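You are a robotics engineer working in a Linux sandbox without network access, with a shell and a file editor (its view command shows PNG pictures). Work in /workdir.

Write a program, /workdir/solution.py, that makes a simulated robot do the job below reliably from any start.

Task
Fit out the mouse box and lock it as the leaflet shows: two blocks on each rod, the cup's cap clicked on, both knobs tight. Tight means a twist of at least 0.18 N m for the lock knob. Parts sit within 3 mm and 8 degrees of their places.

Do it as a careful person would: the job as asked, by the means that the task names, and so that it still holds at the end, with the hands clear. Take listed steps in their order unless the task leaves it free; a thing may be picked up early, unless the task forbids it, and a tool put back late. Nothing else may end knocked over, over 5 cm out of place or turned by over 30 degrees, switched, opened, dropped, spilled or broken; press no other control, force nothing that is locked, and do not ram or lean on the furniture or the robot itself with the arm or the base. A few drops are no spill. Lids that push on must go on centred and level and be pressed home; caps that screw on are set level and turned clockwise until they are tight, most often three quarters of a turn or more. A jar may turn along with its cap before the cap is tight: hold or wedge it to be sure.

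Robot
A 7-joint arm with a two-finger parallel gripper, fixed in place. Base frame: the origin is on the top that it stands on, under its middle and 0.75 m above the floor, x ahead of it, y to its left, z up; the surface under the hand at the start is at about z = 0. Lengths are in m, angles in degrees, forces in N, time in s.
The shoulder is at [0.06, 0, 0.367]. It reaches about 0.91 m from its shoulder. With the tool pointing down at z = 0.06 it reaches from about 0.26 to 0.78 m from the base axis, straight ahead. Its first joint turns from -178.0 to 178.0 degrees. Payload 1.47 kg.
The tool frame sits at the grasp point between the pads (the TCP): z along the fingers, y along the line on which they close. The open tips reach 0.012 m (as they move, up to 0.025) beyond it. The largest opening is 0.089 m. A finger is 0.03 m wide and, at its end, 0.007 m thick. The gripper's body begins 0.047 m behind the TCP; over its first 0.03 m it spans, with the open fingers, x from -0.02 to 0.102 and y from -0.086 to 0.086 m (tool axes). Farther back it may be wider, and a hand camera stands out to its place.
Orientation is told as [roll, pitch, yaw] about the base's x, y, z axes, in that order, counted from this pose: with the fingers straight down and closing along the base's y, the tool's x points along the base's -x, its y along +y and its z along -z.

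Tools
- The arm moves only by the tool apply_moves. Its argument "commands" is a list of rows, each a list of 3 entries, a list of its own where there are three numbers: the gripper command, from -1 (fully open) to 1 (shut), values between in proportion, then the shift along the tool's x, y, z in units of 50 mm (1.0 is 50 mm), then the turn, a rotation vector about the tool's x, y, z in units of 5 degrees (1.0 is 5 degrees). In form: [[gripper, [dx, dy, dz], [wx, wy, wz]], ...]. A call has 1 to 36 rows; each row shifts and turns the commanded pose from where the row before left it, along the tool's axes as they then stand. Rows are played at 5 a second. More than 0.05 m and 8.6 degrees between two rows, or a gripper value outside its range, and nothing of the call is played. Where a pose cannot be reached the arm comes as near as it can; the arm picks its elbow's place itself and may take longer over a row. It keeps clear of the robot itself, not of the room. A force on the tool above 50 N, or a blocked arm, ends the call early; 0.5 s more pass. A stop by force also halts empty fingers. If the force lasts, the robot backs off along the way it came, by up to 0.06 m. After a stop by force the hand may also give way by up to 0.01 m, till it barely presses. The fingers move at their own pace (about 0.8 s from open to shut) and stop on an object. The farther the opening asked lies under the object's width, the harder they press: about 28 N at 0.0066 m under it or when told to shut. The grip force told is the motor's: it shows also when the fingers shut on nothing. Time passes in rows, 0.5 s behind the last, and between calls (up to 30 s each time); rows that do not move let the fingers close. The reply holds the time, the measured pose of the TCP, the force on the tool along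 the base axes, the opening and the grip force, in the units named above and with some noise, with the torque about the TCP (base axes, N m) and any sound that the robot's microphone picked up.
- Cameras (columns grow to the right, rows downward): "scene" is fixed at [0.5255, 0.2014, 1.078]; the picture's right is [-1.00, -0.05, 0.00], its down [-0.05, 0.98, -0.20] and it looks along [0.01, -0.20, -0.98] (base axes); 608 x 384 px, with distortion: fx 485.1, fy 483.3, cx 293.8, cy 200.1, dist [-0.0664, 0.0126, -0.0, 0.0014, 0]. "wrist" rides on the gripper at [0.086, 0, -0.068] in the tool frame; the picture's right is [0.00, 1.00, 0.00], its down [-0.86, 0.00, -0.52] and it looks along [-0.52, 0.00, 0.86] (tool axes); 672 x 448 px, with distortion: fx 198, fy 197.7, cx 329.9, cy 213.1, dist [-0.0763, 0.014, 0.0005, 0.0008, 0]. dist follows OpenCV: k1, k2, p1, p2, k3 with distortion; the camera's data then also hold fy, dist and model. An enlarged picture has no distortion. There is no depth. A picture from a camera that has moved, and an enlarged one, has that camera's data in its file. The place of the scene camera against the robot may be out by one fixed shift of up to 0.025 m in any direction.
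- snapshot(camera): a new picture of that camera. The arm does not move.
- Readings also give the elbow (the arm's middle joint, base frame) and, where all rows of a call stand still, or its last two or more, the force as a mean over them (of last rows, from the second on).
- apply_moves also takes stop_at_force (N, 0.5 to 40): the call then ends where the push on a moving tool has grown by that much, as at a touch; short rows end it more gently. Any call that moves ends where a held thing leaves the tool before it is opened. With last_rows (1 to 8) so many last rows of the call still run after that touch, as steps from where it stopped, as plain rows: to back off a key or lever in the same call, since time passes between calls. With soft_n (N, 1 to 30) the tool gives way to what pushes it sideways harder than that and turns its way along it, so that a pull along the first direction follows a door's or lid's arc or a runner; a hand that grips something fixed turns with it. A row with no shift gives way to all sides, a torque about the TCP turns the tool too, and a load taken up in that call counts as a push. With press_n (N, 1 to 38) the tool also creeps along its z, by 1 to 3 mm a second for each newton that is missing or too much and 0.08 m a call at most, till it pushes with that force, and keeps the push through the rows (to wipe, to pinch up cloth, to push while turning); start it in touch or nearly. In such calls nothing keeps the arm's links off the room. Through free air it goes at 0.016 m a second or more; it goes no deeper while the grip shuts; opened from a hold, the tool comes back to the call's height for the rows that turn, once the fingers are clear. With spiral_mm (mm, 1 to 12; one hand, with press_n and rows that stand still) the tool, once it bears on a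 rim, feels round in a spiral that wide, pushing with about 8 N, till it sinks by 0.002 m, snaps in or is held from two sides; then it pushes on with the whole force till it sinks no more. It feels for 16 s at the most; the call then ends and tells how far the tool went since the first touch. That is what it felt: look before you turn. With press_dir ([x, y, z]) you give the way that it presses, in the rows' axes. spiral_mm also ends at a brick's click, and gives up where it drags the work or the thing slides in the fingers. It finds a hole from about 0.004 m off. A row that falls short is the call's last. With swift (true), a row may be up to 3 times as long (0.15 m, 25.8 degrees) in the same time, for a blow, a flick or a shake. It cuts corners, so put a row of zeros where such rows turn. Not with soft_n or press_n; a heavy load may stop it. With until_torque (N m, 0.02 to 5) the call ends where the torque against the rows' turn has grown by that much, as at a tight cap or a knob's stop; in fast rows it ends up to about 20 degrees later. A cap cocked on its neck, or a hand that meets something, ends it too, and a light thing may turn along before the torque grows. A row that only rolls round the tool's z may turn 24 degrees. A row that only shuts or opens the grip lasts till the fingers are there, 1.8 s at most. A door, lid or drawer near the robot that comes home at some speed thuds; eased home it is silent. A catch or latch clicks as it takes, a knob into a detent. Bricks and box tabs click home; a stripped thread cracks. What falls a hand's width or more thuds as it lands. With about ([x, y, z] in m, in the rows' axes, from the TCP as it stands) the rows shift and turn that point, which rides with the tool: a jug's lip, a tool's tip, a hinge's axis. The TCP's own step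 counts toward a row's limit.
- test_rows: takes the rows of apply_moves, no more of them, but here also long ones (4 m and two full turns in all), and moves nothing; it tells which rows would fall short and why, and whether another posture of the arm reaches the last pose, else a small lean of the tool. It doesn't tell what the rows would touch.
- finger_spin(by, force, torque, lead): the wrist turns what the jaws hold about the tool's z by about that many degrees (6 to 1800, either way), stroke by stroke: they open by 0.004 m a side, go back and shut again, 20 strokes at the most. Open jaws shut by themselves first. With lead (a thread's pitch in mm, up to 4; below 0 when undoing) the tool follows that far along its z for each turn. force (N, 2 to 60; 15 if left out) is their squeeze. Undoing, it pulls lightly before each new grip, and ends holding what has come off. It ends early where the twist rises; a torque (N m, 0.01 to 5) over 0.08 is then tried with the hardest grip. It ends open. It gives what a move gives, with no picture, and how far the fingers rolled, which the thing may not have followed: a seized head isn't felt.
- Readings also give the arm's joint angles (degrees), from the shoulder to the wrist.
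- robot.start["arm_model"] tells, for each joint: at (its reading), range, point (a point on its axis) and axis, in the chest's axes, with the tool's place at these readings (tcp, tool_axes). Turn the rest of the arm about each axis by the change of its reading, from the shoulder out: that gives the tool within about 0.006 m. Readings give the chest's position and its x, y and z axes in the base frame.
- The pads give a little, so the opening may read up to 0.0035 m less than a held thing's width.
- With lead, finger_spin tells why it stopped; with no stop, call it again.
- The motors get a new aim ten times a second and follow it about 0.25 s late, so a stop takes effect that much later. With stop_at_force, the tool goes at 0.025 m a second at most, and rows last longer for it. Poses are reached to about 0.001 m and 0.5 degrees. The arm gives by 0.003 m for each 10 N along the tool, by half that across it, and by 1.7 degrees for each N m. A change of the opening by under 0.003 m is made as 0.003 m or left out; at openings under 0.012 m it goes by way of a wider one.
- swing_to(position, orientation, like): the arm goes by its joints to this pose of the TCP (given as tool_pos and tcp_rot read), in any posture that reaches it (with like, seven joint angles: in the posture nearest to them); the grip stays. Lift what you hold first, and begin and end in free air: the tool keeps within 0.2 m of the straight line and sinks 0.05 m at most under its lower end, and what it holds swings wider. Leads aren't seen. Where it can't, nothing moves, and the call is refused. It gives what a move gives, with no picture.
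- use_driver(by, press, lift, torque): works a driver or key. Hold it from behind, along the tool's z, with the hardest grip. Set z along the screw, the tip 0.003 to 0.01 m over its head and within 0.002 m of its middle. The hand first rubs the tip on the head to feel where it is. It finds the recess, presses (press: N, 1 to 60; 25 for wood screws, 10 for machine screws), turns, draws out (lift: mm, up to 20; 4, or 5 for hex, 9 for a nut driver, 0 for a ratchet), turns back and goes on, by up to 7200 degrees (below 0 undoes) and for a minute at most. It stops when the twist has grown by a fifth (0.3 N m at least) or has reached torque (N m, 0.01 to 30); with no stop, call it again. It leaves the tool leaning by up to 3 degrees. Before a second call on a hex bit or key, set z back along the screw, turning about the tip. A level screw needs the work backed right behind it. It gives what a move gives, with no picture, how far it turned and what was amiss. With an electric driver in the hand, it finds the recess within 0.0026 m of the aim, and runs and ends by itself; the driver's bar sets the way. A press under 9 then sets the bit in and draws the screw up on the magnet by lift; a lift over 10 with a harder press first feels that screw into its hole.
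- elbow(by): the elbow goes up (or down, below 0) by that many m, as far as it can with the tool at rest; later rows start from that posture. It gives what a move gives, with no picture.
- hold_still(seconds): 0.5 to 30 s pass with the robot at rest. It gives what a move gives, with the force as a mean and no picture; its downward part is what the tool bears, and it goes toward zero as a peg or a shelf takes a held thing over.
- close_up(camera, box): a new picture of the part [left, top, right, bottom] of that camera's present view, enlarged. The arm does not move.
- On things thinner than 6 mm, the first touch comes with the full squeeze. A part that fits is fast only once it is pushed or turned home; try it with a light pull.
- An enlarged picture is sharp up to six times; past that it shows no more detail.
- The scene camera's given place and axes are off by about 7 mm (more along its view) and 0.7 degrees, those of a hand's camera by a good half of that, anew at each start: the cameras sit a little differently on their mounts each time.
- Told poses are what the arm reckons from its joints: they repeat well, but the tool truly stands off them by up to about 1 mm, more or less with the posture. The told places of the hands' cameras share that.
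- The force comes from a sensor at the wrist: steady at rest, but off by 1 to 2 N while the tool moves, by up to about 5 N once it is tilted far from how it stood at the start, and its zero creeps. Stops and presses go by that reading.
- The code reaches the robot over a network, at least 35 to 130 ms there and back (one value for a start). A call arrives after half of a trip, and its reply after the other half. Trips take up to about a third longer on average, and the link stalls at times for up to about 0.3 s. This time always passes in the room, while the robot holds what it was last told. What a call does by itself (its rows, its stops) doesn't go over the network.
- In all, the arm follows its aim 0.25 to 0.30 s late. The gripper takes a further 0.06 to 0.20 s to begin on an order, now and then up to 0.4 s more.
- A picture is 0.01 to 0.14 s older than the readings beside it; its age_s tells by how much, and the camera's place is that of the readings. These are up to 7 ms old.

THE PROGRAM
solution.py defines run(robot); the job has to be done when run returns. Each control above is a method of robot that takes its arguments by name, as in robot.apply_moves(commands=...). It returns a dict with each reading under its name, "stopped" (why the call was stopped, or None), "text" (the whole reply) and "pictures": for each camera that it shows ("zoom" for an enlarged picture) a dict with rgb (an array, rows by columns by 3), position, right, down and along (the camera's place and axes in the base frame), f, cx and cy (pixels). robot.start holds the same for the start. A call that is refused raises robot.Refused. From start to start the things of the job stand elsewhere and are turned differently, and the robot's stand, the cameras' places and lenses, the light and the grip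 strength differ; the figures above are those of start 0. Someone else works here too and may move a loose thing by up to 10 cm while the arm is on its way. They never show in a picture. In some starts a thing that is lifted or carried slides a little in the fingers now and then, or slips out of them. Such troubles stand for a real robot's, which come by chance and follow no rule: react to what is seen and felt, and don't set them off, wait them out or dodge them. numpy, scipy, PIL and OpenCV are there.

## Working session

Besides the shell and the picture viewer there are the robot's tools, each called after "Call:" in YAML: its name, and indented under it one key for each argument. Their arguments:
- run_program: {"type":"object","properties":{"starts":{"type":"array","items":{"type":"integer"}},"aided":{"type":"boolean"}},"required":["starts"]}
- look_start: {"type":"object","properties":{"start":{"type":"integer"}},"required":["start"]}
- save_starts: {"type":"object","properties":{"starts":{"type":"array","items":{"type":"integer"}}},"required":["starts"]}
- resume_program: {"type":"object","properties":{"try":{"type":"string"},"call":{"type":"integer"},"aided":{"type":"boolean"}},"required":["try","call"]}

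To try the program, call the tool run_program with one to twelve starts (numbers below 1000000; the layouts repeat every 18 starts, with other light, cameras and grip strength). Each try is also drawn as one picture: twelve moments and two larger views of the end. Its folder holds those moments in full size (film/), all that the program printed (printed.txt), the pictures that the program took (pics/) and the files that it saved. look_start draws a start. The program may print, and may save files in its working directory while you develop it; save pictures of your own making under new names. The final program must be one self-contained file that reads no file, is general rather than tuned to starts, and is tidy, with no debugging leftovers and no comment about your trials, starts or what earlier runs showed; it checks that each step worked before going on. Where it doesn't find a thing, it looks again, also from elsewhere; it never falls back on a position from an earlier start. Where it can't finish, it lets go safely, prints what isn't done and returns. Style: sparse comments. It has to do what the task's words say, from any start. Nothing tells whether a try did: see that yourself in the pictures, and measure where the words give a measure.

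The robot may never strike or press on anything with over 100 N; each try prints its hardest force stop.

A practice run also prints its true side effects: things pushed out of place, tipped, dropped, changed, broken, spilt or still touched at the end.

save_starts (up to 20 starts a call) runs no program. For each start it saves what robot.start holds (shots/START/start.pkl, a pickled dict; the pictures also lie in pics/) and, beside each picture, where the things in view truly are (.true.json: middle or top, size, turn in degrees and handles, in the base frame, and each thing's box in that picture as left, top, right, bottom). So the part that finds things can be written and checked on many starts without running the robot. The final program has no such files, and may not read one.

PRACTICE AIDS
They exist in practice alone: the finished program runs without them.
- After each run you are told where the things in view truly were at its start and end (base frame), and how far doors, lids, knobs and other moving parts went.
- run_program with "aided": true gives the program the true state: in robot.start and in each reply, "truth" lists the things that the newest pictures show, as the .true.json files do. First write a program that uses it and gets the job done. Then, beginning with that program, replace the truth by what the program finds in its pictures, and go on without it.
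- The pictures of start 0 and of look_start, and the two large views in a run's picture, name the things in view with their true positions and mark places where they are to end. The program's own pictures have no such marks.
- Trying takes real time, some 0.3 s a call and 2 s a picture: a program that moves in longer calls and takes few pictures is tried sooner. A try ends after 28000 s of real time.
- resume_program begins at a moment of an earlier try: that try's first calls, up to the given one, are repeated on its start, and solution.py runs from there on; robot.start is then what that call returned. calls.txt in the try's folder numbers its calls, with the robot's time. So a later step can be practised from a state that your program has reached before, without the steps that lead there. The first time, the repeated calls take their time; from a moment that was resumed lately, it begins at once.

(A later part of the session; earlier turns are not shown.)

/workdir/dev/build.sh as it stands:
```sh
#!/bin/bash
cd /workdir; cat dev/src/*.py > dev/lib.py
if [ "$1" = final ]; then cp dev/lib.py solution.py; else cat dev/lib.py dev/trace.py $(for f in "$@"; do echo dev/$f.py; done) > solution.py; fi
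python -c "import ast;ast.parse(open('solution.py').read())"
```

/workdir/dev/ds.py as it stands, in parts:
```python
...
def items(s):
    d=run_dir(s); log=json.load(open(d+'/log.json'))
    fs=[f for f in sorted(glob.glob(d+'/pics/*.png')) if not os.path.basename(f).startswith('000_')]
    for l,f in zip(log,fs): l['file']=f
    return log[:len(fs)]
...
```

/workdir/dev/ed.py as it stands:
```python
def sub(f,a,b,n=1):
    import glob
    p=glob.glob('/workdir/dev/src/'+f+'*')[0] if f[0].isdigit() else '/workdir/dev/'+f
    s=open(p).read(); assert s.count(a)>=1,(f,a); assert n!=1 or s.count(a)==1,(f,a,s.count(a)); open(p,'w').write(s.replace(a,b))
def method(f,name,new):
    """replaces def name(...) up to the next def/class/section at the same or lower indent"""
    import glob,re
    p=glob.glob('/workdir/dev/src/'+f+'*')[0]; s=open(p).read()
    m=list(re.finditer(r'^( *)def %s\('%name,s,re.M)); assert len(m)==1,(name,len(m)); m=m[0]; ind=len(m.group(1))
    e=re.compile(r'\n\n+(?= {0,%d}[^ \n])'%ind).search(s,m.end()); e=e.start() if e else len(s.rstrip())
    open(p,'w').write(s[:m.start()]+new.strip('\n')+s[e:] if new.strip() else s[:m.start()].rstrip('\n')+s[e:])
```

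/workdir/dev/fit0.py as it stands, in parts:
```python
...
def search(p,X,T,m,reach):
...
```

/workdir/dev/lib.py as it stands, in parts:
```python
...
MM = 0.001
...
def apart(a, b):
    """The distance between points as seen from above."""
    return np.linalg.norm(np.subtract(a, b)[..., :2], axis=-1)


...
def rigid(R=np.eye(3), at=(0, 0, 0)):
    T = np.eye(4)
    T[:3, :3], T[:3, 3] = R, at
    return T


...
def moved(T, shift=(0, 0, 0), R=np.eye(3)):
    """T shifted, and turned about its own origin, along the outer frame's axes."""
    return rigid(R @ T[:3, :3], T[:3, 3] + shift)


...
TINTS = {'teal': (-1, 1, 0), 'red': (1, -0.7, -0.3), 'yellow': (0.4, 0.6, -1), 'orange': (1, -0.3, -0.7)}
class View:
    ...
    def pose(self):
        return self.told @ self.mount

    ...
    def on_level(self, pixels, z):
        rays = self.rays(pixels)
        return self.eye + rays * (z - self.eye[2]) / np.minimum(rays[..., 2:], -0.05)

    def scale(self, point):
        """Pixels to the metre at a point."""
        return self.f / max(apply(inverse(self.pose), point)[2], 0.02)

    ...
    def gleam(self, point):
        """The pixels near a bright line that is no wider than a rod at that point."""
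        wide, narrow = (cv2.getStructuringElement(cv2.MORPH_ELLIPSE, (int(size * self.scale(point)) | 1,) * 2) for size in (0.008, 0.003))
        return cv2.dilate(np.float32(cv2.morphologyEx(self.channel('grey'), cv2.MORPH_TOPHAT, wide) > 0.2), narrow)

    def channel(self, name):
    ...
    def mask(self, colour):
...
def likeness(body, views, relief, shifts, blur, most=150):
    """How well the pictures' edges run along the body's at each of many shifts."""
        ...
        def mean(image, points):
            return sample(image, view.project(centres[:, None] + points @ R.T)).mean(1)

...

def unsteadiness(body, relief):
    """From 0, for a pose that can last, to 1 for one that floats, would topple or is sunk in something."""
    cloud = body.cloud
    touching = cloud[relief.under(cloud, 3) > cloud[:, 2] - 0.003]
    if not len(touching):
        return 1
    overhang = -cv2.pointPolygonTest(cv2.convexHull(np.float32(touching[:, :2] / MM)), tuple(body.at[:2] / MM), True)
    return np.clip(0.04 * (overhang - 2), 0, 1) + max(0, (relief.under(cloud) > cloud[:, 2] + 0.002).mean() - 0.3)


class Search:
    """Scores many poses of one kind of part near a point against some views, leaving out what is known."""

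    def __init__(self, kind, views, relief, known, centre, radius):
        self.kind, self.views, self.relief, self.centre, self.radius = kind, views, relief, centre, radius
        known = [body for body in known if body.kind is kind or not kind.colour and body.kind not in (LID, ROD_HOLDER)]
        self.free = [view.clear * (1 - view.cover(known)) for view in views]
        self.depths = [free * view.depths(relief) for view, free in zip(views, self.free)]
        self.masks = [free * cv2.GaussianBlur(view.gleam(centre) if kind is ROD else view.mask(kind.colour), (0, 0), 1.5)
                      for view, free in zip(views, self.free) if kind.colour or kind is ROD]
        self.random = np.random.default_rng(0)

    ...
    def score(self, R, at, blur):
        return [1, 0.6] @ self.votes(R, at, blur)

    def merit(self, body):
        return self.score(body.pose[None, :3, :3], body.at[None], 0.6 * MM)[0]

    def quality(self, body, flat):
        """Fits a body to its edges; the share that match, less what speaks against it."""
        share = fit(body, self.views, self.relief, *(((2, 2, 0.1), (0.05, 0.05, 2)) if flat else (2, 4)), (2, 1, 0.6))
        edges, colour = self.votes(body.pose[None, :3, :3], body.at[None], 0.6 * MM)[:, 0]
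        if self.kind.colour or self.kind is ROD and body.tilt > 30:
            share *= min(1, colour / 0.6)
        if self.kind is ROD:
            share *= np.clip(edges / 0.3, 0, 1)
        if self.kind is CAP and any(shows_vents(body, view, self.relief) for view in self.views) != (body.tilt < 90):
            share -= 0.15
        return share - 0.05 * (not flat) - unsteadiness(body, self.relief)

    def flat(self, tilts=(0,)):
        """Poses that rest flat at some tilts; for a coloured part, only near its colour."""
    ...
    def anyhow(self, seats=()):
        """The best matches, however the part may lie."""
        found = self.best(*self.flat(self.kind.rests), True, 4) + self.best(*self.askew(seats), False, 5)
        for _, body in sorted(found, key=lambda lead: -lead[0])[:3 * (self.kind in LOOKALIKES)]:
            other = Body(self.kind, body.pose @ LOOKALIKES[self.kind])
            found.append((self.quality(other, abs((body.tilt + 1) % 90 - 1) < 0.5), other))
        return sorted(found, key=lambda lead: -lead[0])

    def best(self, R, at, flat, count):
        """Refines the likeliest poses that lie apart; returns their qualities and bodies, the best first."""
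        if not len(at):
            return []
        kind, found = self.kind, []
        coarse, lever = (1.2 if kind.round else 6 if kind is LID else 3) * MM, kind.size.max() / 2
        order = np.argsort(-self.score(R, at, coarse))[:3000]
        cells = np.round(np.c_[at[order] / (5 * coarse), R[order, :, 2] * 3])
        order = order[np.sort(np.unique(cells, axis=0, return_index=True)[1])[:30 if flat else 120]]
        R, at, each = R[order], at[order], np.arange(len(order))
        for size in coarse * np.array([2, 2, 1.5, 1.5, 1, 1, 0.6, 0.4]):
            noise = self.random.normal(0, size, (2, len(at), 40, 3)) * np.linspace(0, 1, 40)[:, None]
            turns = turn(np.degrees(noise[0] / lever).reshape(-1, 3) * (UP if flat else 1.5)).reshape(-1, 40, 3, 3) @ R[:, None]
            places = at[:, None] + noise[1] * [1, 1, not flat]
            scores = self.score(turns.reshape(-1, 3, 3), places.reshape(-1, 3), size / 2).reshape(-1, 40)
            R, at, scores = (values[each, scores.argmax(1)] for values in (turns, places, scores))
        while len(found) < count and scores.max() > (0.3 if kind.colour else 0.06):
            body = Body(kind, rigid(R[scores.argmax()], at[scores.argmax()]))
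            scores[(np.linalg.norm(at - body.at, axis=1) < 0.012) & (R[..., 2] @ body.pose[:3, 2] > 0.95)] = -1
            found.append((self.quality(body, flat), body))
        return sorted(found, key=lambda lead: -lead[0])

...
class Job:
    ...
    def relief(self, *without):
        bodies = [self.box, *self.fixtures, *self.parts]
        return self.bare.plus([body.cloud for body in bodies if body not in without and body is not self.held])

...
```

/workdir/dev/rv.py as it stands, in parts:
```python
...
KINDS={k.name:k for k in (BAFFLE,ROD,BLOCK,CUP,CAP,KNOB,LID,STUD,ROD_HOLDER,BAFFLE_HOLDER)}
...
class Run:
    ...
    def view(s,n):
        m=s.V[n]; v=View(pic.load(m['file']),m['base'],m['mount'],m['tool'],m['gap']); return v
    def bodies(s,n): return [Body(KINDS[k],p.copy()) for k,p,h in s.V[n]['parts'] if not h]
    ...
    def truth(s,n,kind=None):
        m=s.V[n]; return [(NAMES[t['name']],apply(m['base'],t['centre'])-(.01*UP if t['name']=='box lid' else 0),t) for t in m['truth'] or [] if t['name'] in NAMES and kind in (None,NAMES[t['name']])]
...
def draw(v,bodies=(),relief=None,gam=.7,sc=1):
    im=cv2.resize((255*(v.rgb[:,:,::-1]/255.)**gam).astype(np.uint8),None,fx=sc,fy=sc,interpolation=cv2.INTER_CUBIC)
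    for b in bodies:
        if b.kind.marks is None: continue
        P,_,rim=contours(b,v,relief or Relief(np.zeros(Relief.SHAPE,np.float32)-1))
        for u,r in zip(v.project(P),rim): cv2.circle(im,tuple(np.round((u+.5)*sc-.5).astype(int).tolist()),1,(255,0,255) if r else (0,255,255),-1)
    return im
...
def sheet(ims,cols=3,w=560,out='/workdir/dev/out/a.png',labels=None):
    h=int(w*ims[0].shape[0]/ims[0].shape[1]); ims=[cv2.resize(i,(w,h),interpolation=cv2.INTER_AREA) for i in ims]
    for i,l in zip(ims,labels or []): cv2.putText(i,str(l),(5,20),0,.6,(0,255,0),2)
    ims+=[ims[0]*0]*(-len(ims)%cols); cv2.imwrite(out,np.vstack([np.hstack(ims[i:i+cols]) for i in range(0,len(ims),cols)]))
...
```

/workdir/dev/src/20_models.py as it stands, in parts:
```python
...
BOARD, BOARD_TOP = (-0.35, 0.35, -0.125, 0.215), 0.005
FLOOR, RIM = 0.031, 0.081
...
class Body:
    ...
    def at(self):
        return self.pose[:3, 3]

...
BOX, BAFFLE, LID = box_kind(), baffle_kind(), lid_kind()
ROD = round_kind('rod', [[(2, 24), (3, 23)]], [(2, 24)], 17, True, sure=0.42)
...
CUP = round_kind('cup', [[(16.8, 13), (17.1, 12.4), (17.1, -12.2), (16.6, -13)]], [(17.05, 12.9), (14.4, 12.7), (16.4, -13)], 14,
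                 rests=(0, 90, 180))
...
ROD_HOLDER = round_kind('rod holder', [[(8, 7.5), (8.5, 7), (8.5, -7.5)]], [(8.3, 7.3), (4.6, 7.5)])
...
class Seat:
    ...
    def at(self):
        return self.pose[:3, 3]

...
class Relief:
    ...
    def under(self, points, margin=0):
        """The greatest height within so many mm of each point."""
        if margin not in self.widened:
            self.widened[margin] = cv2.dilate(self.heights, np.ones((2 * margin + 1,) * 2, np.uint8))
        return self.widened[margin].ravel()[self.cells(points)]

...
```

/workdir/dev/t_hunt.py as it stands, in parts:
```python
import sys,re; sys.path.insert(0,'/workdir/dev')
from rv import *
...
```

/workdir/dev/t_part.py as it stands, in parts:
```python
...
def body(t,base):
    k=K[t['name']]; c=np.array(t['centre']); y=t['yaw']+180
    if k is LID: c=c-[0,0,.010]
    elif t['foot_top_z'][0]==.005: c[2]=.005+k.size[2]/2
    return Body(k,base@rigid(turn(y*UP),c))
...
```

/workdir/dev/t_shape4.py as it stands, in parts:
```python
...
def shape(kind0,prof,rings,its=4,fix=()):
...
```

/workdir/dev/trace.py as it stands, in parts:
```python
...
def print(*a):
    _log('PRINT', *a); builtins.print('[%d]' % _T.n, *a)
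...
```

```bash
cd /workdir && export OMP_NUM_THREADS=1 OPENBLAS_NUM_THREADS=1 && cat > /tmp/e.py <<'EOF'
import sys; sys.path.insert(0,'/workdir/dev')
from ed import *
method('35','unsteadiness','''
def unsteadiness(body, relief):
    """0 for a pose that can last; more for one that floats, would topple or is sunk in something."""
    cloud = body.cloud
    heights = relief.under(cloud)
    sunk = max(0, (np.minimum(heights, BOARD_TOP) - cloud[:, 2]).max())
    touching = cloud[relief.under(cloud, 3) > cloud[:, 2] + sunk - 0.003]
    if not len(touching):
        return 1
    overhang = -cv2.pointPolygonTest(cv2.convexHull(np.float32(touching[:, :2] / MM)), tuple(body.at[:2] / MM), True)
    excess = max(0, overhang - 1.5) + max(0, sunk / MM - 2)
    return (0.12 if body.kind is ROD else 0.03) * excess + max(0, (heights > cloud[:, 2] + 0.002).mean() - 0.3)
''')
sub('35',"""            found.append((self.quality(other, abs((body.tilt + 1) % 90 - 1) < 0.5), other))
""","""            found.append((self.quality(other, abs((body.tilt + 1) % 90 - 1) < 0.5), other))
""")
sub('35',"""            found.append((self.quality(body, flat), body))
        return""","""            if kind is LID:  # its long edges match even where it is far out along them
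                shifts = np.outer(np.arange(-0.06, 0.06, 0.002), body.pose[:3, 0])
                body.pose = moved(body.pose, shifts[likeness(body, self.views, self.relief, shifts, 2 * MM).argmax()])
            found.append((self.quality(body, flat), body))
        return""")
EOF
python /tmp/e.py && dev/build.sh && cp dev/out/hunt.txt dev/out/hunt_old.txt && time NP=2 python dev/t_hunt.py 017 && grep -E "XX|lid|baffle| in " dev/out/hunt.txt | cut -c1-170; grep rod dev/out/hunt.txt | awk '{for(i=1;i<=NF;i++) if($i=="bad" && $(i+1)>0.25) print}' | cut -c1-170
```

```text
118 cases; wrong 1
   18  84 baffle in  true [68 77 28] t 12 good 0.89 [-0.4 -0.1  2.6] dt0 bad -0.01 [57 74 38] t21  2s
   18  93 baffle in  true [68 77 28] t 12 good 0.90 [-0.3 -0.1  1.7] dt0 bad 0.18 [57 75 45] t26  2s
   18 144 baffle in  true [68 77 28] t 12 good 0.58 [-0.5  0.3  5.8] dt0 bad 0.02 [64 70 37] t14  2s
   18 153 baffle in  true [68 77 28] t 12 good 0.57 [-0.5  0.3  6.8] dt1 bad 0.23 [68 73 49] t18  2s
   18 162 baffle in  true [-56  77  28] t 12 good 0.81 [-0.6 -0.   5.2] dt1 bad 0.29 [-65  77  32] t18  2s
   18 177 baffle in  true [-56  77  28] t 12 good 0.76 [-0.5 -0.3 -0. ] dt1 bad 0.22 [-72  73  29] t0  2s
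   18 438 cup    in  true [-40  -9  49] t103 good 0.76 [-0.9 -0.3  1.9] dt0 bad 0.64 [-40  -9  51] t76  2s
   18 468 cup    in  true [-175  161   17] t180 good 0.78 [-1.  -0.5 -0.4] dt1 bad 0.61 [-176  160   16] t1  2s
   18 515 cup    in  true [-175  172   21] t 90 good 0.66 [-1.2 -0.8  1.1] dt3 bad 0.40 [-174  168   18] t180  2s
   18 548 cup    in  true [-174  179   17] t  0 good 0.73 [-1.5 -0.6 -0.4] dt1 bad 0.64 [-175  178   18] t180  2s
   18 588 cup    in  true [-178  172   21] t 90 good 0.58 [-0.3 -1.5  0.6] dt3 bad 0.36 [-174  173   22] t90  2s
   18 667 knob   in  true [-348   34   13] t  0 good 0.76 [-0.8 -1.1  0.7] dt0 bad 0.42 [-349   34   14] t180  2s
   18 691 knob   in  true [-200    5   18] t 90 good 0.87 [-0.9 -0.8  1.1] dt0 bad 0.50 [-206    4   19] t90  2s
   19 270 cup    in  true [ 7  1 48] t 90 good 0.76 [-0.5  0.4 -0.2] dt0 bad 0.43 [ -1 -38  44] t180  3s
   19 279 cup    in  true [ 7  1 48] t 90 good 0.76 [-0.3  0.6 -0.1] dt0 bad 0.35 [  0 -38  44] t180  3s
   19 310 cup    in  true [-158  187   18] t180 good 0.71 [0.2 0.6 0.4] dt1 bad 0.53 [-157  188   19] t1  3s
   19 351 cup    in  true [-167  179   22] t 90 good 0.76 [-0.3 -0.   0.7] dt0 bad 0.43 [-163  178   22] t90  2s
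   19 391 cup    in  true [-156  176   18] t180 good 0.72 [ 0.   0.2 -0.2] dt0 bad 0.57 [-156  176   18] t0  3s
   19 432 cup    in  true [-165  179   22] t 90 good 0.91 [-0.  0.  0.] dt0 bad 0.41 [-161  178   22] t90  2s
   19 517 knob   in  true [-304   31   14] t  0 good 0.79 [0.  0.9 0.7] dt2 bad 0.28 [-305   30   16] t165  2s
   20 126 rod    in  true [ 10 -37  39] t 76 good 0.61 [-1.3 -0.9  0.5] dt0 bad 0.44 [  9 -39  38] t90  3s
   20 138 rod    in  true [ 10 -37  39] t 76 good 0.62 [-1.1 -1.3  0.5] dt1 bad 0.52 [  9 -39  38] t90  3s
   20 320 cup    in  true [ 5 -5 49] t 22 good 0.94 [-1.3 -0.8  0.4] dt0 bad 0.68 [ 4 -6 50] t160  2s
   20 366 cap    in  true [-50  36  36] t  0 good 0.88 [-1.2 -0.5  0.6] dt0 bad 0.46 [-52  35  36] t180  3s
   20 423 lid    in  true [172 -46  51] t 40 good 0.80 [-6.7  1.7  1.8] dt0 bad 0.19 [164 -49  30] t0  3s
   20 432 lid    in  true [172 -46  51] t 40 good 0.86 [-6.6  1.8  1.5] dt0 bad 0.21 [105 -19 106] t39  3s
   20 441 lid    out true [172 -46  51] t 40 good 0.83 [-6.6  1.8  2. ] dt0 bad 0.25 [169 -51  33] t0  3s
   20 456 lid    out true [172 -46  51] t 40 good 0.85 [-6.7  1.6  1.7] dt0 bad 0.27 [165 -55  30] t0  3s
   21 100 baffle in  true [-59  42  32] t 90 good 0.54 [-1.4  0.3  1.2] dt0 bad 0.46 [-60  40  36] t73  3s
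   21 113 baffle in  true [-59  42  32] t 90 good 0.61 [-0.4 -0.5  1.5] dt3 bad 0.47 [-71  41  33] t90  3s
   21 125 baffle in  true [-59  42  32] t 90 good 0.59 [-1.2 -0.1  1.7] dt2 bad 0.37 [-70  42  33] t90  3s
   21 137 baffle in  true [-59  42  32] t 90 good 0.64 [-0.3 -0.1  3.5] dt4 bad 0.44 [-70  41  33] t90  3s
   21 149 baffle in  true [-59  42  32] t 90 good 0.67 [-0.4  0.   2.4] dt2 bad 0.48 [-70  42  34] t88  2s
XX 21 182 rod    out true [-54 -53  33] t 90 good -1.00  bad 0.43 [-134    2   40] t17  2s
   21 373 cup    in  true [-1 -2 47] t 90 good 0.69 [-1.7  1.   2.3] dt6 bad 0.51 [  0 -38  39] t163  2s
   21 383 cup    in  true [-1 -2 47] t 90 good 0.60 [-1.6  1.1  2.7] dt5 bad 0.39 [ -1 -37  35] t161  2s
   21 425 cup    in  true [-196   78   17] t  0 good 0.84 [-0.5  0.1  1.2] dt0 bad 0.76 [-197   78   18] t180  2s
   21 469 cap    in  true [-142   94    9] t  0 good 0.66 [-0.8  0.9  1.1] dt0 bad 0.32 [-143   95    9] t178  3s
   21 526 lid    in  true [173 -11  53] t 45 good 0.70 [-7.3  3.   4.1] dt0 bad 0.12 [165   1   7] t0  3s
   21 535 lid    out true [173 -11  53] t 45 good 0.62 [-7.2  3.   3.1] dt0 bad 0.22 [96 22 62] t0  3s
   21 550 lid    in  true [173 -11  53] t 45 good 0.75 [-7.3  3.1  4.2] dt0 bad 0.13 [84 15 31] t0  3s
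   24  78 baffle in  true [ 70 105   7] t 90 good 0.84 [-0.5 -0.8 -0.1] dt0 bad 0.45 [88 88  7] t90  3s
   24 216 block  in  true [ 78 -10  39] t  0 good 0.68 [ 0.2 -1.2  1. ] dt2 bad 0.53 [ 79 -10  42] t13  3s
   24 283 block  in  true [-34 -10  39] t  0 good 0.76 [ 0.  -0.3  1.5] dt2 bad 0.53 [-34  -9  42] t15  2s
   24 295 block  in  true [-34 -10  39] t  0 good 0.76 [-0.  -0.6  1.3] dt1 bad 0.33 [-34 -12  45] t90  2s
   24 307 block  in  true [-34 -10  39] t  0 good 0.77 [-0.1 -0.6  1. ] dt1 bad 0.37 [-34 -12  45] t90  2s
   24 320 block  in  true [-34 -10  39] t  0 good 0.67 [ 0.4 -0.7 -0.2] dt0 bad 0.37 [-33 -12  45] t90  3s
   24 333 block  in  true [-34 -10  39] t  0 good 0.78 [ 0.1 -0.5  2.2] dt1 bad 0.35 [-34 -12  45] t90  2s
   24 346 block  in  true [-34 -10  39] t  0 good 0.63 [ 0.1 -1.1  2.1] dt9 bad 0.31 [-34 -12  45] t90  2s
   24 359 block  in  true [-34 -10  39] t  0 good 0.62 [ 0.3 -0.5 -0.3] dt0 bad 0.36 [-34 -12  45] t90  3s
   24 372 block  in  true [-34 -10  39] t  0 good 0.64 [ 0.7 -0.5  1.9] dt6 bad 0.34 [-34 -12  45] t90  2s
   24 385 block  in  true [-34 -10  39] t  0 good 0.77 [ 0.3 -0.5  1.9] dt1 bad 0.32 [-33 -12  45] t90  2s
   24 398 block  in  true [-34 -10  39] t  0 good 0.80 [ 0.2 -0.5  1.6] dt1 bad 0.36 [-34 -12  45] t90  2s
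   24 423 cup    in  true [-2 -3 49] t 19 good 0.80 [ 0.2 -0.5  0.9] dt0 bad 0.72 [-2 -3 51] t162  3s
   24 472 cap    in  true [-64  40  36] t180 good 0.58 [ 0.4 -1.2  2. ] dt5 bad 0.57 [-64  39  39] t166  3s
   24 484 cap    in  true [-64  40  36] t180 good 0.59 [ 0.1 -1.1  2.6] dt8 bad 0.49 [-64  39  39] t7  3s
   24 496 cap    in  true [-64  40  36] t180 good 0.57 [ 0.1 -1.1  2.2] dt5 bad 0.56 [-64  39  39] t165  3s
   24 563 cap    in  true [-215   10   10] t180 good 0.87 [-0.   0.  -0.2] dt0 bad 0.52 [-215   10   12] t5  3s
   24 603 cap    in  true [  0 -41  62] t180 good 0.57 [-0.7 -0.7  2.5] dt10 bad 0.56 [  0 -42  65] t162  2s
   24 618 lid    in  true [255  37   7] t  0 good 0.86 [-0.  -1.1 -0.5] dt0 bad 0.50 [171  35   7] t0  3s
   24 703 knob   in  true [-122   -2  100] t 27 good 0.74 [ 0.3 -0.1  1.4] dt3 bad 0.39 [-123   -4  106] t154  2s
   27  85 baffle in  true [72 12 77] t 50 good 0.58 [-0.9 -0.8  0.4] dt1 bad 0.40 [58 12 62] t50  2s
   27 156 rod    in  true [ -4 -22  41] t 73 good 0.51 [-0.7 -0.7 -1.8] dt1 bad 0.45 [ -4 -23  39] t60  2s
   27 333 block  in  true [-24 114  13] t180 good 0.75 [ 0.2 -0.9 -0.2] dt0 bad 0.54 [-24 114  14] t14  2s
   27 379 cup    in  true [-47  47  48] t 90 good 0.85 [-0.1 -0.2  0.6] dt0 bad 0.30 [-47  50  45] t180  2s
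   27 411 cup    in  true [-168  192   18] t180 good 0.77 [ 0.2 -1.7 -0.2] dt0 bad 0.63 [-168  191   18] t0  2s
   27 451 cup    in  true [-169  180   22] t 90 good 0.91 [ 0.  -0.7  0.2] dt0 bad 0.34 [-166  178   22] t90  2s
   27 483 cup    in  true [-155  174   18] t180 good 0.80 [-0.6 -0.5 -0.2] dt0 bad 0.61 [-156  173   18] t0  3s
   27 524 cup    in  true [-164  182   22] t 90 good 0.89 [-0.2 -1.4  0.1] dt0 bad 0.31 [-163  179   18] t0  3s
   27 611 knob   in  true [-227   37   17] t 40 good 0.78 [-0.2 -0.9  0.8] dt0 bad 0.43 [-224   35   22] t141  2s
   27 620 knob   in  true [-227   37   17] t 40 good 0.66 [-0.1 -1.   1. ] dt3 bad 0.42 [-224   34   22] t142  2s
   18 289 rod    out true [-39 -23  33] t 90 good -1.00  bad 0.30 [ 31 200  27] t14  2s
   20 126 rod    in  true [ 10 -37  39] t 76 good 0.61 [-1.3 -0.9  0.5] dt0 bad 0.44 [  9 -39  38] t90  3s
   20 138 rod    in  true [ 10 -37  39] t 76 good 0.62 [-1.1 -1.3  0.5] dt1 bad 0.52 [  9 -39  38] t90  3s
XX 21 182 rod    out true [-54 -53  33] t 90 good -1.00  bad 0.43 [-134    2   40] t17  2s
   27 156 rod    in  true [ -4 -22  41] t 73 good 0.51 [-0.7 -0.7 -1.8] dt1 bad 0.45 [ -4 -23  39] t60  2s
real	2m25.594s
user	4m46.443s
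sys	0m0.765s
```

```bash
cd /workdir && export OMP_NUM_THREADS=1 OPENBLAS_NUM_THREADS=1 && cat > dev/t_leads.py <<'EOF'
import sys,re; sys.path.insert(0,'/workdir/dev')
from rv import *
from multiprocessing import Pool
def cases(prefix):
    for d in sorted(glob.glob('/workdir/runs/%s*'%prefix)):
        r=Run(d); H=[]
        for l in open(d+'/log.txt'):
            m=re.search(r"hunt \('(\w+)'",l)
            if m: H.append((int(l.split()[0]),m.group(1)))
        for n,v in r.V.items():
            if v['caller'][-2]=='hunt': yield d,n,[h for h in H if h[0]<n][-1][1]
def one(c):
    d,n,name=c; r=Run(d); kind=KINDS[name]; t0=time.time(); v=r.view(n)
    known=r.bodies(n); tr=[(q,t) for _,q,t in r.truth(n,kind) if all(np.linalg.norm(q-b.at)>.007 for b in known if b.kind is kind)]
    known=[b for b in known if b.kind is not ROD or b.tilt<10]; rel=r.relief(n,known)
    p=v.on_level(np.array(v.rgb.shape[1::-1])/2,0.02); p[2]=min(rel.under(p,5),FLOOR)+.01
    f=Search(kind,[v],rel,known,p,.14).anyhow()
    tr=[x for x in tr if apart(x[0],p)<.14]
    good=[(i,s) for i,(s,b) in enumerate(f) if tr and min(apart(b.at,x[0]) for x in tr)<.03]; bad=[(s,b) for s,b in f if not tr or min(apart(b.at,x[0]) for x in tr)>=.03]
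    return '%s %3d %-6s %s good %s bad %s %.0fs'%(d[-2:],n,name,[((q*1e3).round().astype(int).tolist(),t['tilt']) for q,t in tr],'#%d %.2f'%good[0] if good else '-','%.2f %s'%(bad[0][0],(bad[0][1].at*1e3).round()) if bad else '-',time.time()-t0)
if __name__=='__main__':
    cv2.setNumThreads(1)
    cs=[c for c in cases(sys.argv[1]) if len(sys.argv)<3 or c[2] in sys.argv[2:]]
    with Pool(2) as P: res=P.map(one,cs,1)
    open('/workdir/dev/out/leads.txt','w').write('\n'.join(res)+'\n'); print(len(res))
EOF
time python dev/t_leads.py 017; grep -v "\[\] good" dev/out/leads.txt | cut -c1-130; echo; grep "\[\] good" dev/out/leads.txt | awk '$8>0.3' | cut -c1-100;  grep -c "\[\] good" dev/out/leads.txt
```

```text
135
18  75 baffle [([68, 77, 28], 12)] good #0 0.64 bad - 1s
18  96 baffle [([68, 77, 28], 12)] good - bad - 0s
18  99 baffle [([68, 77, 28], 12)] good #0 0.51 bad - 1s
18 120 baffle [([68, 77, 28], 12)] good - bad - 0s
18 135 baffle [([68, 77, 28], 12), ([-56, 77, 28], 12)] good #0 0.67 bad 0.13 [ 37.  70. 106.] 1s
18 165 baffle [([-56, 77, 28], 12)] good - bad - 0s
18 168 baffle [([-56, 77, 28], 12)] good #0 0.92 bad - 1s
18 180 baffle [([68, 77, 28], 12)] good - bad - 0s
18 183 baffle [([68, 77, 28], 12)] good #0 0.49 bad - 1s
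18 199 baffle [([-56, 77, 28], 12)] good - bad - 0s
18 214 rod    [([-39, -23, 33], 90)] good #0 0.44 bad 0.42 [-105.   21.   55.] 1s
18 420 cup    [([-40, -9, 49], 103)] good #2 0.84 bad 0.89 [ -2. -36.  46.] 1s
18 459 cup    [([-175, 161, 17], 180)] good #0 1.00 bad 0.34 [-276.   85.   28.] 1s
18 495 cup    [([-175, 172, 21], 90)] good - bad 0.56 [-275.   87.   32.] 1s
18 539 cup    [([-174, 179, 17], 0)] good #0 0.94 bad 0.45 [-277.   86.   28.] 1s
18 569 cup    [([-178, 172, 21], 90)] good - bad 0.53 [-276.   88.   32.] 1s
18 658 knob   [([-348, 34, 13], 0)] good #0 0.80 bad - 1s
18 682 knob   [([-200, 5, 18], 90)] good #0 0.84 bad 0.03 [15. 27. 98.] 1s
18 703 knob   [([-200, 5, 18], 90)] good #0 0.73 bad 0.21 [-11.  24.  98.] 1s
18 727 knob   [([-200, 5, 18], 90)] good #0 0.76 bad 0.19 [-343. -144.   50.] 1s
18 772 knob   [([-200, 5, 18], 90)] good #0 0.59 bad - 1s
19 137 rod    [([-83, -40, 55], 0)] good #0 0.64 bad 0.58 [ -82. -151.   61.] 1s
19 261 cup    [([7, 1, 48], 90)] good #0 0.94 bad 0.66 [  0. -41.  46.] 1s
19 301 cup    [([-158, 187, 18], 180)] good #0 0.75 bad 0.40 [-255.  147.   28.] 1s
19 332 cup    [([-167, 179, 22], 90)] good #0 0.56 bad 0.48 [-257.  146.   28.] 1s
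19 373 cup    [([-156, 176, 18], 180)] good #0 0.81 bad 0.40 [-199.   82.   34.] 1s
19 413 cup    [([-165, 179, 22], 90)] good #7 0.31 bad 0.72 [-108.   56.   98.] 1s
19 508 knob   [([-304, 31, 14], 0)] good #0 0.80 bad - 1s
20 117 rod    [([10, -37, 39], 76)] good #0 0.83 bad 0.26 [ 68. -34.  55.] 1s
20 129 rod    [([10, -37, 39], 76)] good #0 0.89 bad 0.30 [ 63. -38.  55.] 1s
20 160 rod    [([168, 181, 8], 90)] good #0 0.68 bad 0.20 [ 33. 200.  29.] 1s
20 193 rod    [([168, 181, 8], 90)] good #2 0.45 bad 0.78 [84. 74. 31.] 1s
20 218 rod    [([168, 181, 8], 90)] good #0 0.76 bad 0.60 [103.  55.  89.] 1s
20 245 rod    [([168, 181, 8], 90)] good #3 0.34 bad 0.58 [ 35. 201.  27.] 1s
20 311 cup    [([5, -5, 49], 22)] good #0 0.74 bad 0.34 [ 63. -43.  44.] 1s
20 357 cap    [([-50, 36, 36], 0)] good #0 0.92 bad - 1s
20 414 lid    [([172, -46, 51], 40)] good #0 0.31 bad 0.15 [109.  -3.   7.] 1s
20 444 lid    [([172, -46, 51], 40)] good #0 0.43 bad 0.12 [ 95. -38.   7.] 1s
20 459 lid    [([172, -46, 51], 40)] good #0 0.05 bad 0.00 [242. -59.   7.] 0s
20 478 lid    [([172, -46, 51], 40)] good #0 0.43 bad 0.18 [112.   7.   7.] 1s
21  91 baffle [([-59, 42, 32], 90)] good #0 0.83 bad - 1s
21 103 baffle [([-59, 42, 32], 90)] good #0 0.83 bad - 1s
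21 116 baffle [([-59, 42, 32], 90)] good #0 0.89 bad - 1s
21 128 baffle [([-59, 42, 32], 90)] good #0 0.74 bad - 1s
21 140 baffle [([-59, 42, 32], 90)] good #0 0.63 bad - 1s
21 164 rod    [([-54, -53, 33], 90)] good #0 0.52 bad - 1s
21 185 rod    [([-54, -53, 33], 90)] good #0 0.63 bad 0.48 [-20. -40.  55.] 1s
21 363 cup    [([-1, -2, 47], 90)] good #0 0.76 bad 0.53 [-128.   -0.   45.] 1s
21 406 cup    [([-196, 78, 17], 0)] good #0 0.82 bad 0.52 [-277.   56.   35.] 1s
21 460 cap    [([-142, 94, 9], 0)] good #0 0.87 bad - 1s
21 516 lid    [([173, -11, 53], 45)] good #0 0.85 bad 0.33 [106.  30.  34.] 1s
21 538 lid    [([173, -11, 53], 45)] good #0 0.67 bad 0.22 [201.  26.   7.] 1s
21 553 lid    [([173, -11, 53], 45)] good #1 0.01 bad 0.12 [157.  17.   7.] 0s
24  69 baffle [([70, 105, 7], 90)] good #0 0.89 bad - 1s
24 207 block  [([78, -10, 39], 0)] good #0 0.57 bad - 1s
24 274 block  [([-34, -10, 39], 0)] good #0 0.67 bad - 1s
24 286 block  [([-34, -10, 39], 0)] good #0 0.74 bad - 1s
24 298 block  [([-34, -10, 39], 0)] good #0 0.66 bad - 1s
24 310 block  [([-34, -10, 39], 0)] good #0 0.70 bad - 1s
24 323 block  [([-34, -10, 39], 0)] good #0 0.65 bad - 1s
24 336 block  [([-34, -10, 39], 0)] good #0 0.64 bad - 1s
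24 349 block  [([-34, -10, 39], 0)] good #0 0.59 bad - 1s
24 362 block  [([-34, -10, 39], 0)] good #0 0.54 bad - 1s
24 375 block  [([-34, -10, 39], 0)] good #0 0.69 bad - 1s
24 388 block  [([-34, -10, 39], 0)] good #0 0.50 bad - 1s
24 413 cup    [([-2, -3, 49], 19)] good #0 0.72 bad - 1s
24 462 cap    [([-64, 40, 36], 180)] good #0 0.54 bad - 1s
24 475 cap    [([-64, 40, 36], 180)] good #0 0.50 bad - 1s
24 487 cap    [([-64, 40, 36], 180)] good #0 0.54 bad - 1s
24 553 cap    [([-215, 10, 10], 180)] good #0 0.90 bad - 1s
24 594 cap    [([0, -41, 62], 180)] good #0 0.43 bad - 1s
24 609 lid    [([255, 37, 7], 0)] good #0 0.94 bad 0.51 [171.  35.   7.] 1s
24 694 knob   [([-122, -2, 100], 27)] good #0 0.44 bad 0.24 [-19.  34.  93.] 1s
27  76 baffle [([72, 12, 77], 50)] good #0 0.45 bad - 1s
27 147 rod    [([-4, -22, 41], 73)] good #0 0.79 bad 0.42 [ 66. -35.  55.] 1s
27 162 rod    [([-4, -22, 41], 73)] good #0 0.76 bad - 1s
27 324 block  [([-24, 114, 13], 180)] good #0 0.74 bad - 1s
27 370 cup    [([-47, 47, 48], 90)] good #0 0.81 bad 0.80 [  0. -38.  45.] 1s
27 402 cup    [([-168, 192, 18], 180)] good #0 1.00 bad 0.45 [-251.  139.   28.] 1s
27 432 cup    [([-169, 180, 22], 90)] good - bad 0.74 [-100.   59.   49.] 1s
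27 474 cup    [([-155, 174, 18], 180)] good #0 0.79 bad 0.40 [-254.  146.   28.] 1s
27 505 cup    [([-164, 182, 22], 90)] good - bad 0.70 [-107.   75.   92.] 1s
27 602 knob   [([-227, 37, 17], 40)] good #0 0.69 bad 0.50 [-41.  27.  99.] 1s

18 105 baffle [] good - bad 0.59 [44. 82. 47.] 1s
18 226 rod    [] good - bad 0.53 [ 20. -22.  47.] 1s
18 268 rod    [] good - bad 0.76 [107.  49.  74.] 1s
18 280 rod    [] good - bad 0.46 [-3. 72. 31.] 1s
18 318 rod    [] good - bad 0.67 [ 0. 74. 31.] 1s
18 333 rod    [] good - bad 0.77 [ 5. 76. 36.] 1s
18 356 rod    [] good - bad 0.59 [104.  10. 105.] 1s
18 706 knob   [] good - bad 0.42 [-67.  54.  98.] 1s
18 739 knob   [] good - bad 0.48 [67. 43. 98.] 1s
18 754 knob   [] good - bad 0.40 [ 63.  59. 100.] 1s
19 149 rod    [] good - bad 0.47 [105. -14. 102.] 1s
19 161 rod    [] good - bad 0.59 [71. 74. 31.] 1s
19 183 rod    [] good - bad 0.95 [77. 76. 41.] 1s
19 195 rod    [] good - bad 0.60 [102.  57.  89.] 1s
20 205 rod    [] good - bad 0.43 [  2. 198.  29.] 1s
20 233 rod    [] good - bad 0.95 [79. 76. 37.] 1s
20 447 lid    [] good - bad 0.31 [107. -17.  83.] 1s
21 230 rod    [] good - bad 0.66 [-15. 202.  27.] 1s
21 243 rod    [] good - bad 0.70 [106.  48.  72.] 1s
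21 268 rod    [] good - bad 0.60 [-15. 202.  26.] 1s
21 281 rod    [] good - bad 0.65 [86. 74. 31.] 1s
21 294 rod    [] good - bad 0.43 [-3. 74. 31.] 1s
21 572 lid    [] good - bad 0.64 [167.  -8.  58.] 1s
27 185 rod    [] good - bad 0.49 [  6. -20.  38.] 1s
27 219 rod    [] good - bad 0.76 [105.  49.  76.] 1s
27 231 rod    [] good - bad 0.73 [105.  48.  75.] 1s
27 243 rod    [] good - bad 0.59 [104.  47.  84.] 1s
27 255 rod    [] good - bad 0.60 [-15. 201.  27.] 1s
27 279 rod    [] good - bad 0.64 [106.  49.  78.] 1s
52
real	0m52.093s
user	1m40.051s
sys	0m2.451s
```

```bash
cd /workdir && export OMP_NUM_THREADS=1 OPENBLAS_NUM_THREADS=1 && ls runs | tail -8 && cat > /tmp/t.py <<'EOF'
import sys; sys.path.insert(0,'/workdir/dev')
from rv import *
ims=[]
for d,n in (('18',495),('18',569),('27',432),('27',505),('19',413),('19',332)):
    r=Run(glob.glob('/workdir/runs/017*'+d)[0]); v=r.view(n); known=r.bodies(n); rel=r.relief(n,known)
    q=r.truth(n,CUP)[0][1]; p=v.on_level(np.array(v.rgb.shape[1::-1])/2,0.02); p[2]=.015
    S=Search(CUP,[v],rel,known,p,.14); R,at=S.flat(CUP.rests); sc=S.score(R,at,1.2*MM); near=apart(at,q)<.005
    o=np.argsort(-sc); print(d,n,'best',sc.max(),at[o[0]]*1e3,'near',sc[near].max(),'rank',np.flatnonzero(near[o])[0])
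    i=np.flatnonzero(near)[sc[near].argmax()]; b=Body(CUP,rigid(R[i],at[i])); print(S.merit(b),S.quality(b,True),b.tilt,(b.at-q)*1e3)
    f=S.anyhow(); print([(round(s,2),(b.at*1e3).round(),round(S.merit(b),2)) for s,b in f[:4]])
    ims.append(draw(v,[b]+[x for _,x in f[:2]]))
sheet(ims,3)
EOF
python /tmp/t.py
```

```text
016_start27
016_start29
017_start18
017_start19
017_start20
017_start21
017_start24
017_start27
18 495 best 0.626721077865654 [-273.35   85.66   27.99] near 0.4166881363385191 rank 160
0.4822042311231295 0.9777777777777777 90.00048619789686 [ 0.09 -1.35  1.28]
[(np.float64(0.56), array([-275.,   87.,   32.]), np.float64(0.39)), (np.float64(0.55), array([-273.,   87.,   28.]), np.float64(0.54)), (np.float64(0.5), array([-273.,   87.,   28.]), np.float64(0.58)), (np.float64(0.49), array([-273.,   87.,   28.]), np.float64(0.58))]
18 569 best 0.661811522948436 [-275.13   87.12   27.99] near 0.41395889160533755 rank 200
0.4668933176077328 0.9444444444444444 90.00095143305855 [ 0.94 -1.98  1.28]
[(np.float64(0.53), array([-276.,   88.,   32.]), np.float64(0.48)), (np.float64(0.46), array([-276.,   88.,   32.]), np.float64(0.49)), (np.float64(0.44), array([-125.,   60.,   45.]), np.float64(0.6)), (np.float64(0.4), array([-275.,   85.,   28.]), np.float64(0.63))]
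27 432 best 0.6338072239935814 [-255.46  147.13   28.  ] near 0.45452088504456567 rank 139
0.5373339002044537 0.9555555555555556 90.00084973023962 [-0.33 -0.66 -0.11]
[(np.float64(0.74), array([-100.,   59.,   49.]), np.float64(0.62)), (np.float64(0.74), array([-100.,   59.,   49.]), np.float64(0.61)), (np.float64(0.68), array([-95.,  72.,  68.]), np.float64(0.62)), (np.float64(0.66), array([-95.,  73.,  68.]), np.float64(0.62))]
27 505 best 0.5928617437958439 [-252.28  134.85   28.  ] near 0.4924715868710804 rank 89
0.5653846229498203 0.3979591836734694 179.99971459941972 [-0.29 -1.87 -4.23]
[(np.float64(0.7), array([-107.,   75.,   92.]), np.float64(0.7)), (np.float64(0.67), array([-99.,  59.,  49.]), np.float64(0.65)), (np.float64(0.63), array([-101.,   78.,   81.]), np.float64(0.69)), (np.float64(0.6), array([-99.,  59.,  49.]), np.float64(0.64))]
19 413 best 0.6536273044698381 [-200.64   81.65   33.99] near 0.35081847246067654 rank 634
0.4301635766139205 0.3384615384615385 0.00016680735759197086 [ 1.02 -2.16 -4.21]
[(np.float64(0.72), array([-108.,   56.,   98.]), np.float64(0.41)), (np.float64(0.71), array([-108.,   56.,   98.]), np.float64(0.41)), (np.float64(0.46), array([-256.,  146.,   28.]), np.float64(0.59)), (np.float64(0.45), array([-256.,  146.,   28.]), np.float64(0.63))]
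19 332 best 0.6466843135216658 [-200.82   80.21   33.99] near 0.36945067527584546 rank 457
0.4128527126680963 0.5777777777777777 90.00110683323283 [ 4.37 -1.05 -0.13]
[(np.float64(0.56), array([-168.,  181.,   21.]), np.float64(0.63)), (np.float64(0.48), array([-257.,  146.,   28.]), np.float64(0.38)), (np.float64(0.39), array([-201.,   83.,   34.]), np.float64(0.64)), (np.float64(0.38), array([-168.,  181.,   20.]), np.float64(0.63))]
```

View /workdir/dev/out/a.png

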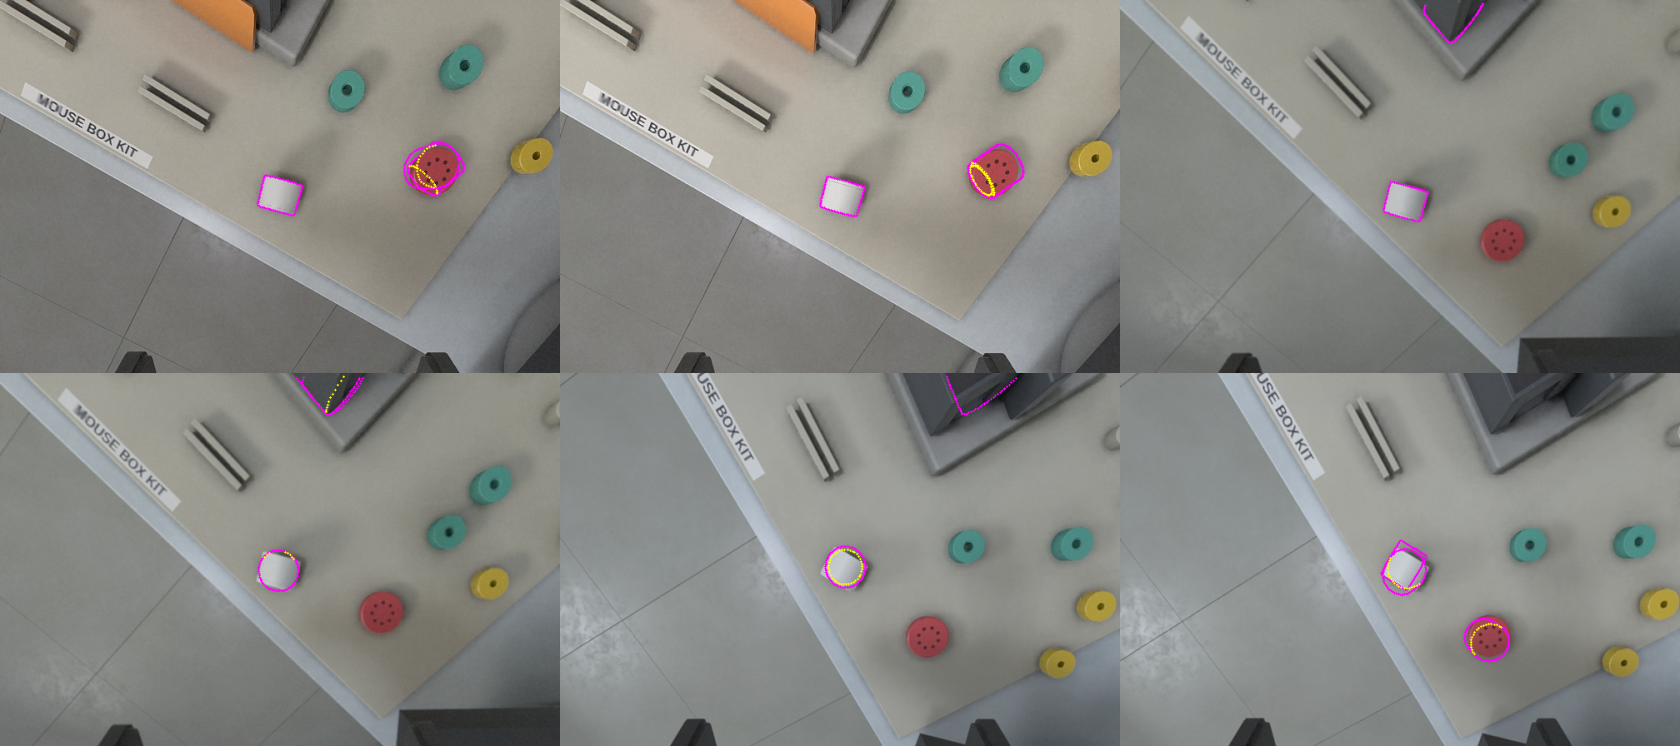

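```bash
cd /workdir && export OMP_NUM_THREADS=1 OPENBLAS_NUM_THREADS=1 && cat > /tmp/e.py <<'EOF'
import sys; sys.path.insert(0,'/workdir/dev')
from ed import *
method('30','gleam','''
    def cue(self, kind, point):
        """The pixels that a part near a point could take up: those of its colour, thin bright lines for a rod, else the pale ones."""
        grey = self.channel('grey')
        if kind.colour:
            return self.mask(kind.colour)
        if kind is ROD:
            wide, narrow = (cv2.getStructuringElement(cv2.MORPH_ELLIPSE, (int(size * self.scale(point)) | 1,) * 2)
                            for size in (0.008, 0.003))
            return cv2.dilate(np.float32(cv2.morphologyEx(grey, cv2.MORPH_TOPHAT, wide) > 0.2), narrow)
        return (grey > np.percentile(grey, 75) - 0.4) * (1 - np.max([self.mask(colour) for colour in TINTS], 0))
''')
sub('35',"""        self.masks = [free * cv2.GaussianBlur(view.gleam(centre) if kind is ROD else view.mask(kind.colour), (0, 0), 1.5)
                      for view, free in zip(views, self.free) if kind.colour or kind is ROD]
""","""        self.masks = [free * cv2.GaussianBlur(view.cue(kind, centre), (0, 0), 1.5)
                      for view, free in zip(views, self.free) if kind is not ROD_HOLDER]
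""")
sub('35',"if self.kind.colour or self.kind is ROD and body.tilt > 30:","if self.masks and (self.kind is not ROD or body.tilt > 30):")
EOF
python /tmp/e.py && dev/build.sh && python dev/t_leads.py 017 cup; cut -c1-130 dev/out/leads.txt;  NP=2 python dev/t_hunt.py 017 cup; cut -c1-150 dev/out/hunt.txt
```

```text
19
18 420 cup    [([-40, -9, 49], 103)] good #0 0.85 bad 0.05 [131. -26.  45.] 1s
18 459 cup    [([-175, 161, 17], 180)] good #0 1.00 bad 0.33 [-184.   61.   34.] 1s
18 495 cup    [([-175, 172, 21], 90)] good #0 0.97 bad 0.51 [-126.   60.   45.] 1s
18 539 cup    [([-174, 179, 17], 0)] good - bad 0.48 [-132.  248.   17.] 1s
18 569 cup    [([-178, 172, 21], 90)] good #0 0.94 bad 0.54 [-118.   70.   45.] 1s
19 261 cup    [([7, 1, 48], 90)] good #0 0.94 bad - 1s
19 301 cup    [([-158, 187, 18], 180)] good #0 1.00 bad 0.36 [-209.   61.   22.] 1s
19 332 cup    [([-167, 179, 22], 90)] good #0 0.94 bad - 1s
19 373 cup    [([-156, 176, 18], 180)] good #0 1.00 bad 0.13 [-49. 181.  18.] 1s
19 413 cup    [([-165, 179, 22], 90)] good #0 0.96 bad 0.32 [-210.   60.   22.] 1s
20 311 cup    [([5, -5, 49], 22)] good #2 0.35 bad 0.56 [47. 76. 97.] 1s
21 363 cup    [([-1, -2, 47], 90)] good #0 0.92 bad - 1s
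21 406 cup    [([-196, 78, 17], 0)] good - bad 0.40 [-191.  112.   22.] 1s
24 413 cup    [([-2, -3, 49], 19)] good #1 0.55 bad 0.62 [120.  26.  93.] 1s
27 370 cup    [([-47, 47, 48], 90)] good #0 0.85 bad - 1s
27 402 cup    [([-168, 192, 18], 180)] good #0 0.99 bad 0.14 [-58. 180.  18.] 1s
27 432 cup    [([-169, 180, 22], 90)] good #0 0.96 bad 0.19 [-58. 180.  18.] 1s
27 474 cup    [([-155, 174, 18], 180)] good #0 1.00 bad 0.16 [-49. 179.  18.] 1s
27 505 cup    [([-164, 182, 22], 90)] good #0 0.94 bad - 1s
30 cases; wrong 2
   18 429 cup    out true [-40  -9  49] t103 good 0.84 [-1.2 -0.2  1.6] dt1 bad 0.65 [-41  -9  51] t77  3s
   18 438 cup    in  true [-40  -9  49] t103 good 0.75 [-0.9 -0.3  1.9] dt0 bad 0.64 [-40  -9  51] t76  3s
   18 468 cup    in  true [-175  161   17] t180 good 0.77 [-1.  -0.5 -0.3] dt1 bad 0.59 [-176  160   16] t1  3s
   18 506 cup    out true [-175  172   21] t 90 good -1.00  bad 0.22 [-271   89   32] t90  3s
   18 515 cup    in  true [-175  172   21] t 90 good 0.66 [-1.2 -0.8  1.1] dt4 bad 0.39 [-174  168   18] t180  3s
XX 18 548 cup    in  true [-174  179   17] t  0 good -1.00  bad 0.20 [-166  202   22] t90  3s
   18 579 cup    out true [-178  172   21] t 90 good -1.00  bad 0.20 [-272   88   28] t180  3s
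   18 588 cup    in  true [-178  172   21] t 90 good 0.63 [-0.2 -1.7  1.2] dt0 bad 0.44 [-177  168   23] t104  3s
   19 270 cup    in  true [ 7  1 48] t 90 good 0.76 [-0.5  0.4 -0.2] dt0 bad 0.38 [10  2 44] t180  3s
   19 279 cup    in  true [ 7  1 48] t 90 good 0.76 [-0.3  0.6 -0.1] dt0 bad 0.26 [ 7  1 44] t180  3s
   19 310 cup    in  true [-158  187   18] t180 good 0.76 [0.2 0.6 0.7] dt0 bad 0.54 [-157  188   19] t1  3s
   19 342 cup    out true [-167  179   22] t 90 good -1.00  bad 0.17 [-253  127   32] t90  3s
   19 351 cup    in  true [-167  179   22] t 90 good 0.76 [-0.3 -0.   0.4] dt0 bad 0.43 [-163  178   22] t90  2s
   19 382 cup    out true [-156  176   18] t180 good -1.00  bad 0.17 [-253  127   32] t90  3s
   19 391 cup    in  true [-156  176   18] t180 good 0.71 [ 0.   0.2 -0.2] dt0 bad 0.56 [-156  176   18] t0  2s
   19 423 cup    out true [-165  179   22] t 90 good -1.00  bad 0.18 [-251  104   22] t90  2s
   19 432 cup    in  true [-165  179   22] t 90 good 0.91 [-0.   0.1  0.6] dt0 bad 0.36 [-165  178   18] t180  2s
   20 320 cup    in  true [ 5 -5 49] t 22 good 0.94 [-1.3 -0.8  0.4] dt0 bad 0.67 [ 4 -6 50] t160  3s
   21 373 cup    in  true [-1 -2 47] t 90 good 0.78 [-1.   0.9  3.4] dt0 bad 0.33 [-1 -1 44] t180  3s
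   21 383 cup    in  true [-1 -2 47] t 90 good 0.59 [-1.6  1.1  2.3] dt5 bad 0.25 [-2 -1 44] t180  3s
   21 416 cup    out true [-196   78   17] t  0 good -1.00  bad 0.20 [-258  122   32] t150  3s
XX 21 425 cup    in  true [-196   78   17] t  0 good -1.00  bad 0.16 [-188  111   22] t90  3s
   24 423 cup    in  true [-2 -3 49] t 19 good 0.81 [ 0.2 -0.5  0.9] dt0 bad 0.72 [-2 -3 51] t162  3s
   27 379 cup    in  true [-47  47  48] t 90 good 0.88 [-0.1 -0.3  1.2] dt0 bad 0.33 [-47  50  48] t157  3s
   27 411 cup    in  true [-168  192   18] t180 good 0.77 [ 0.2 -1.7 -0.2] dt0 bad 0.62 [-168  191   18] t0  3s
   27 442 cup    out true [-169  180   22] t 90 good -1.00  bad 0.15 [-249  148   28] t180  3s
   27 451 cup    in  true [-169  180   22] t 90 good 0.91 [ 0.  -0.7 -0.1] dt0 bad 0.29 [-169  179   20] t171  3s
   27 483 cup    in  true [-155  174   18] t180 good 0.79 [-0.6 -0.5 -0.2] dt0 bad 0.61 [-156  173   18] t0  2s
   27 515 cup    out true [-164  182   22] t 90 good -1.00  bad 0.18 [-253  126   32] t90  2s
   27 524 cup    in  true [-164  182   22] t 90 good 0.89 [-0.2 -1.4  0.1] dt0 bad 0.30 [-163  179   18] t180  2s
```

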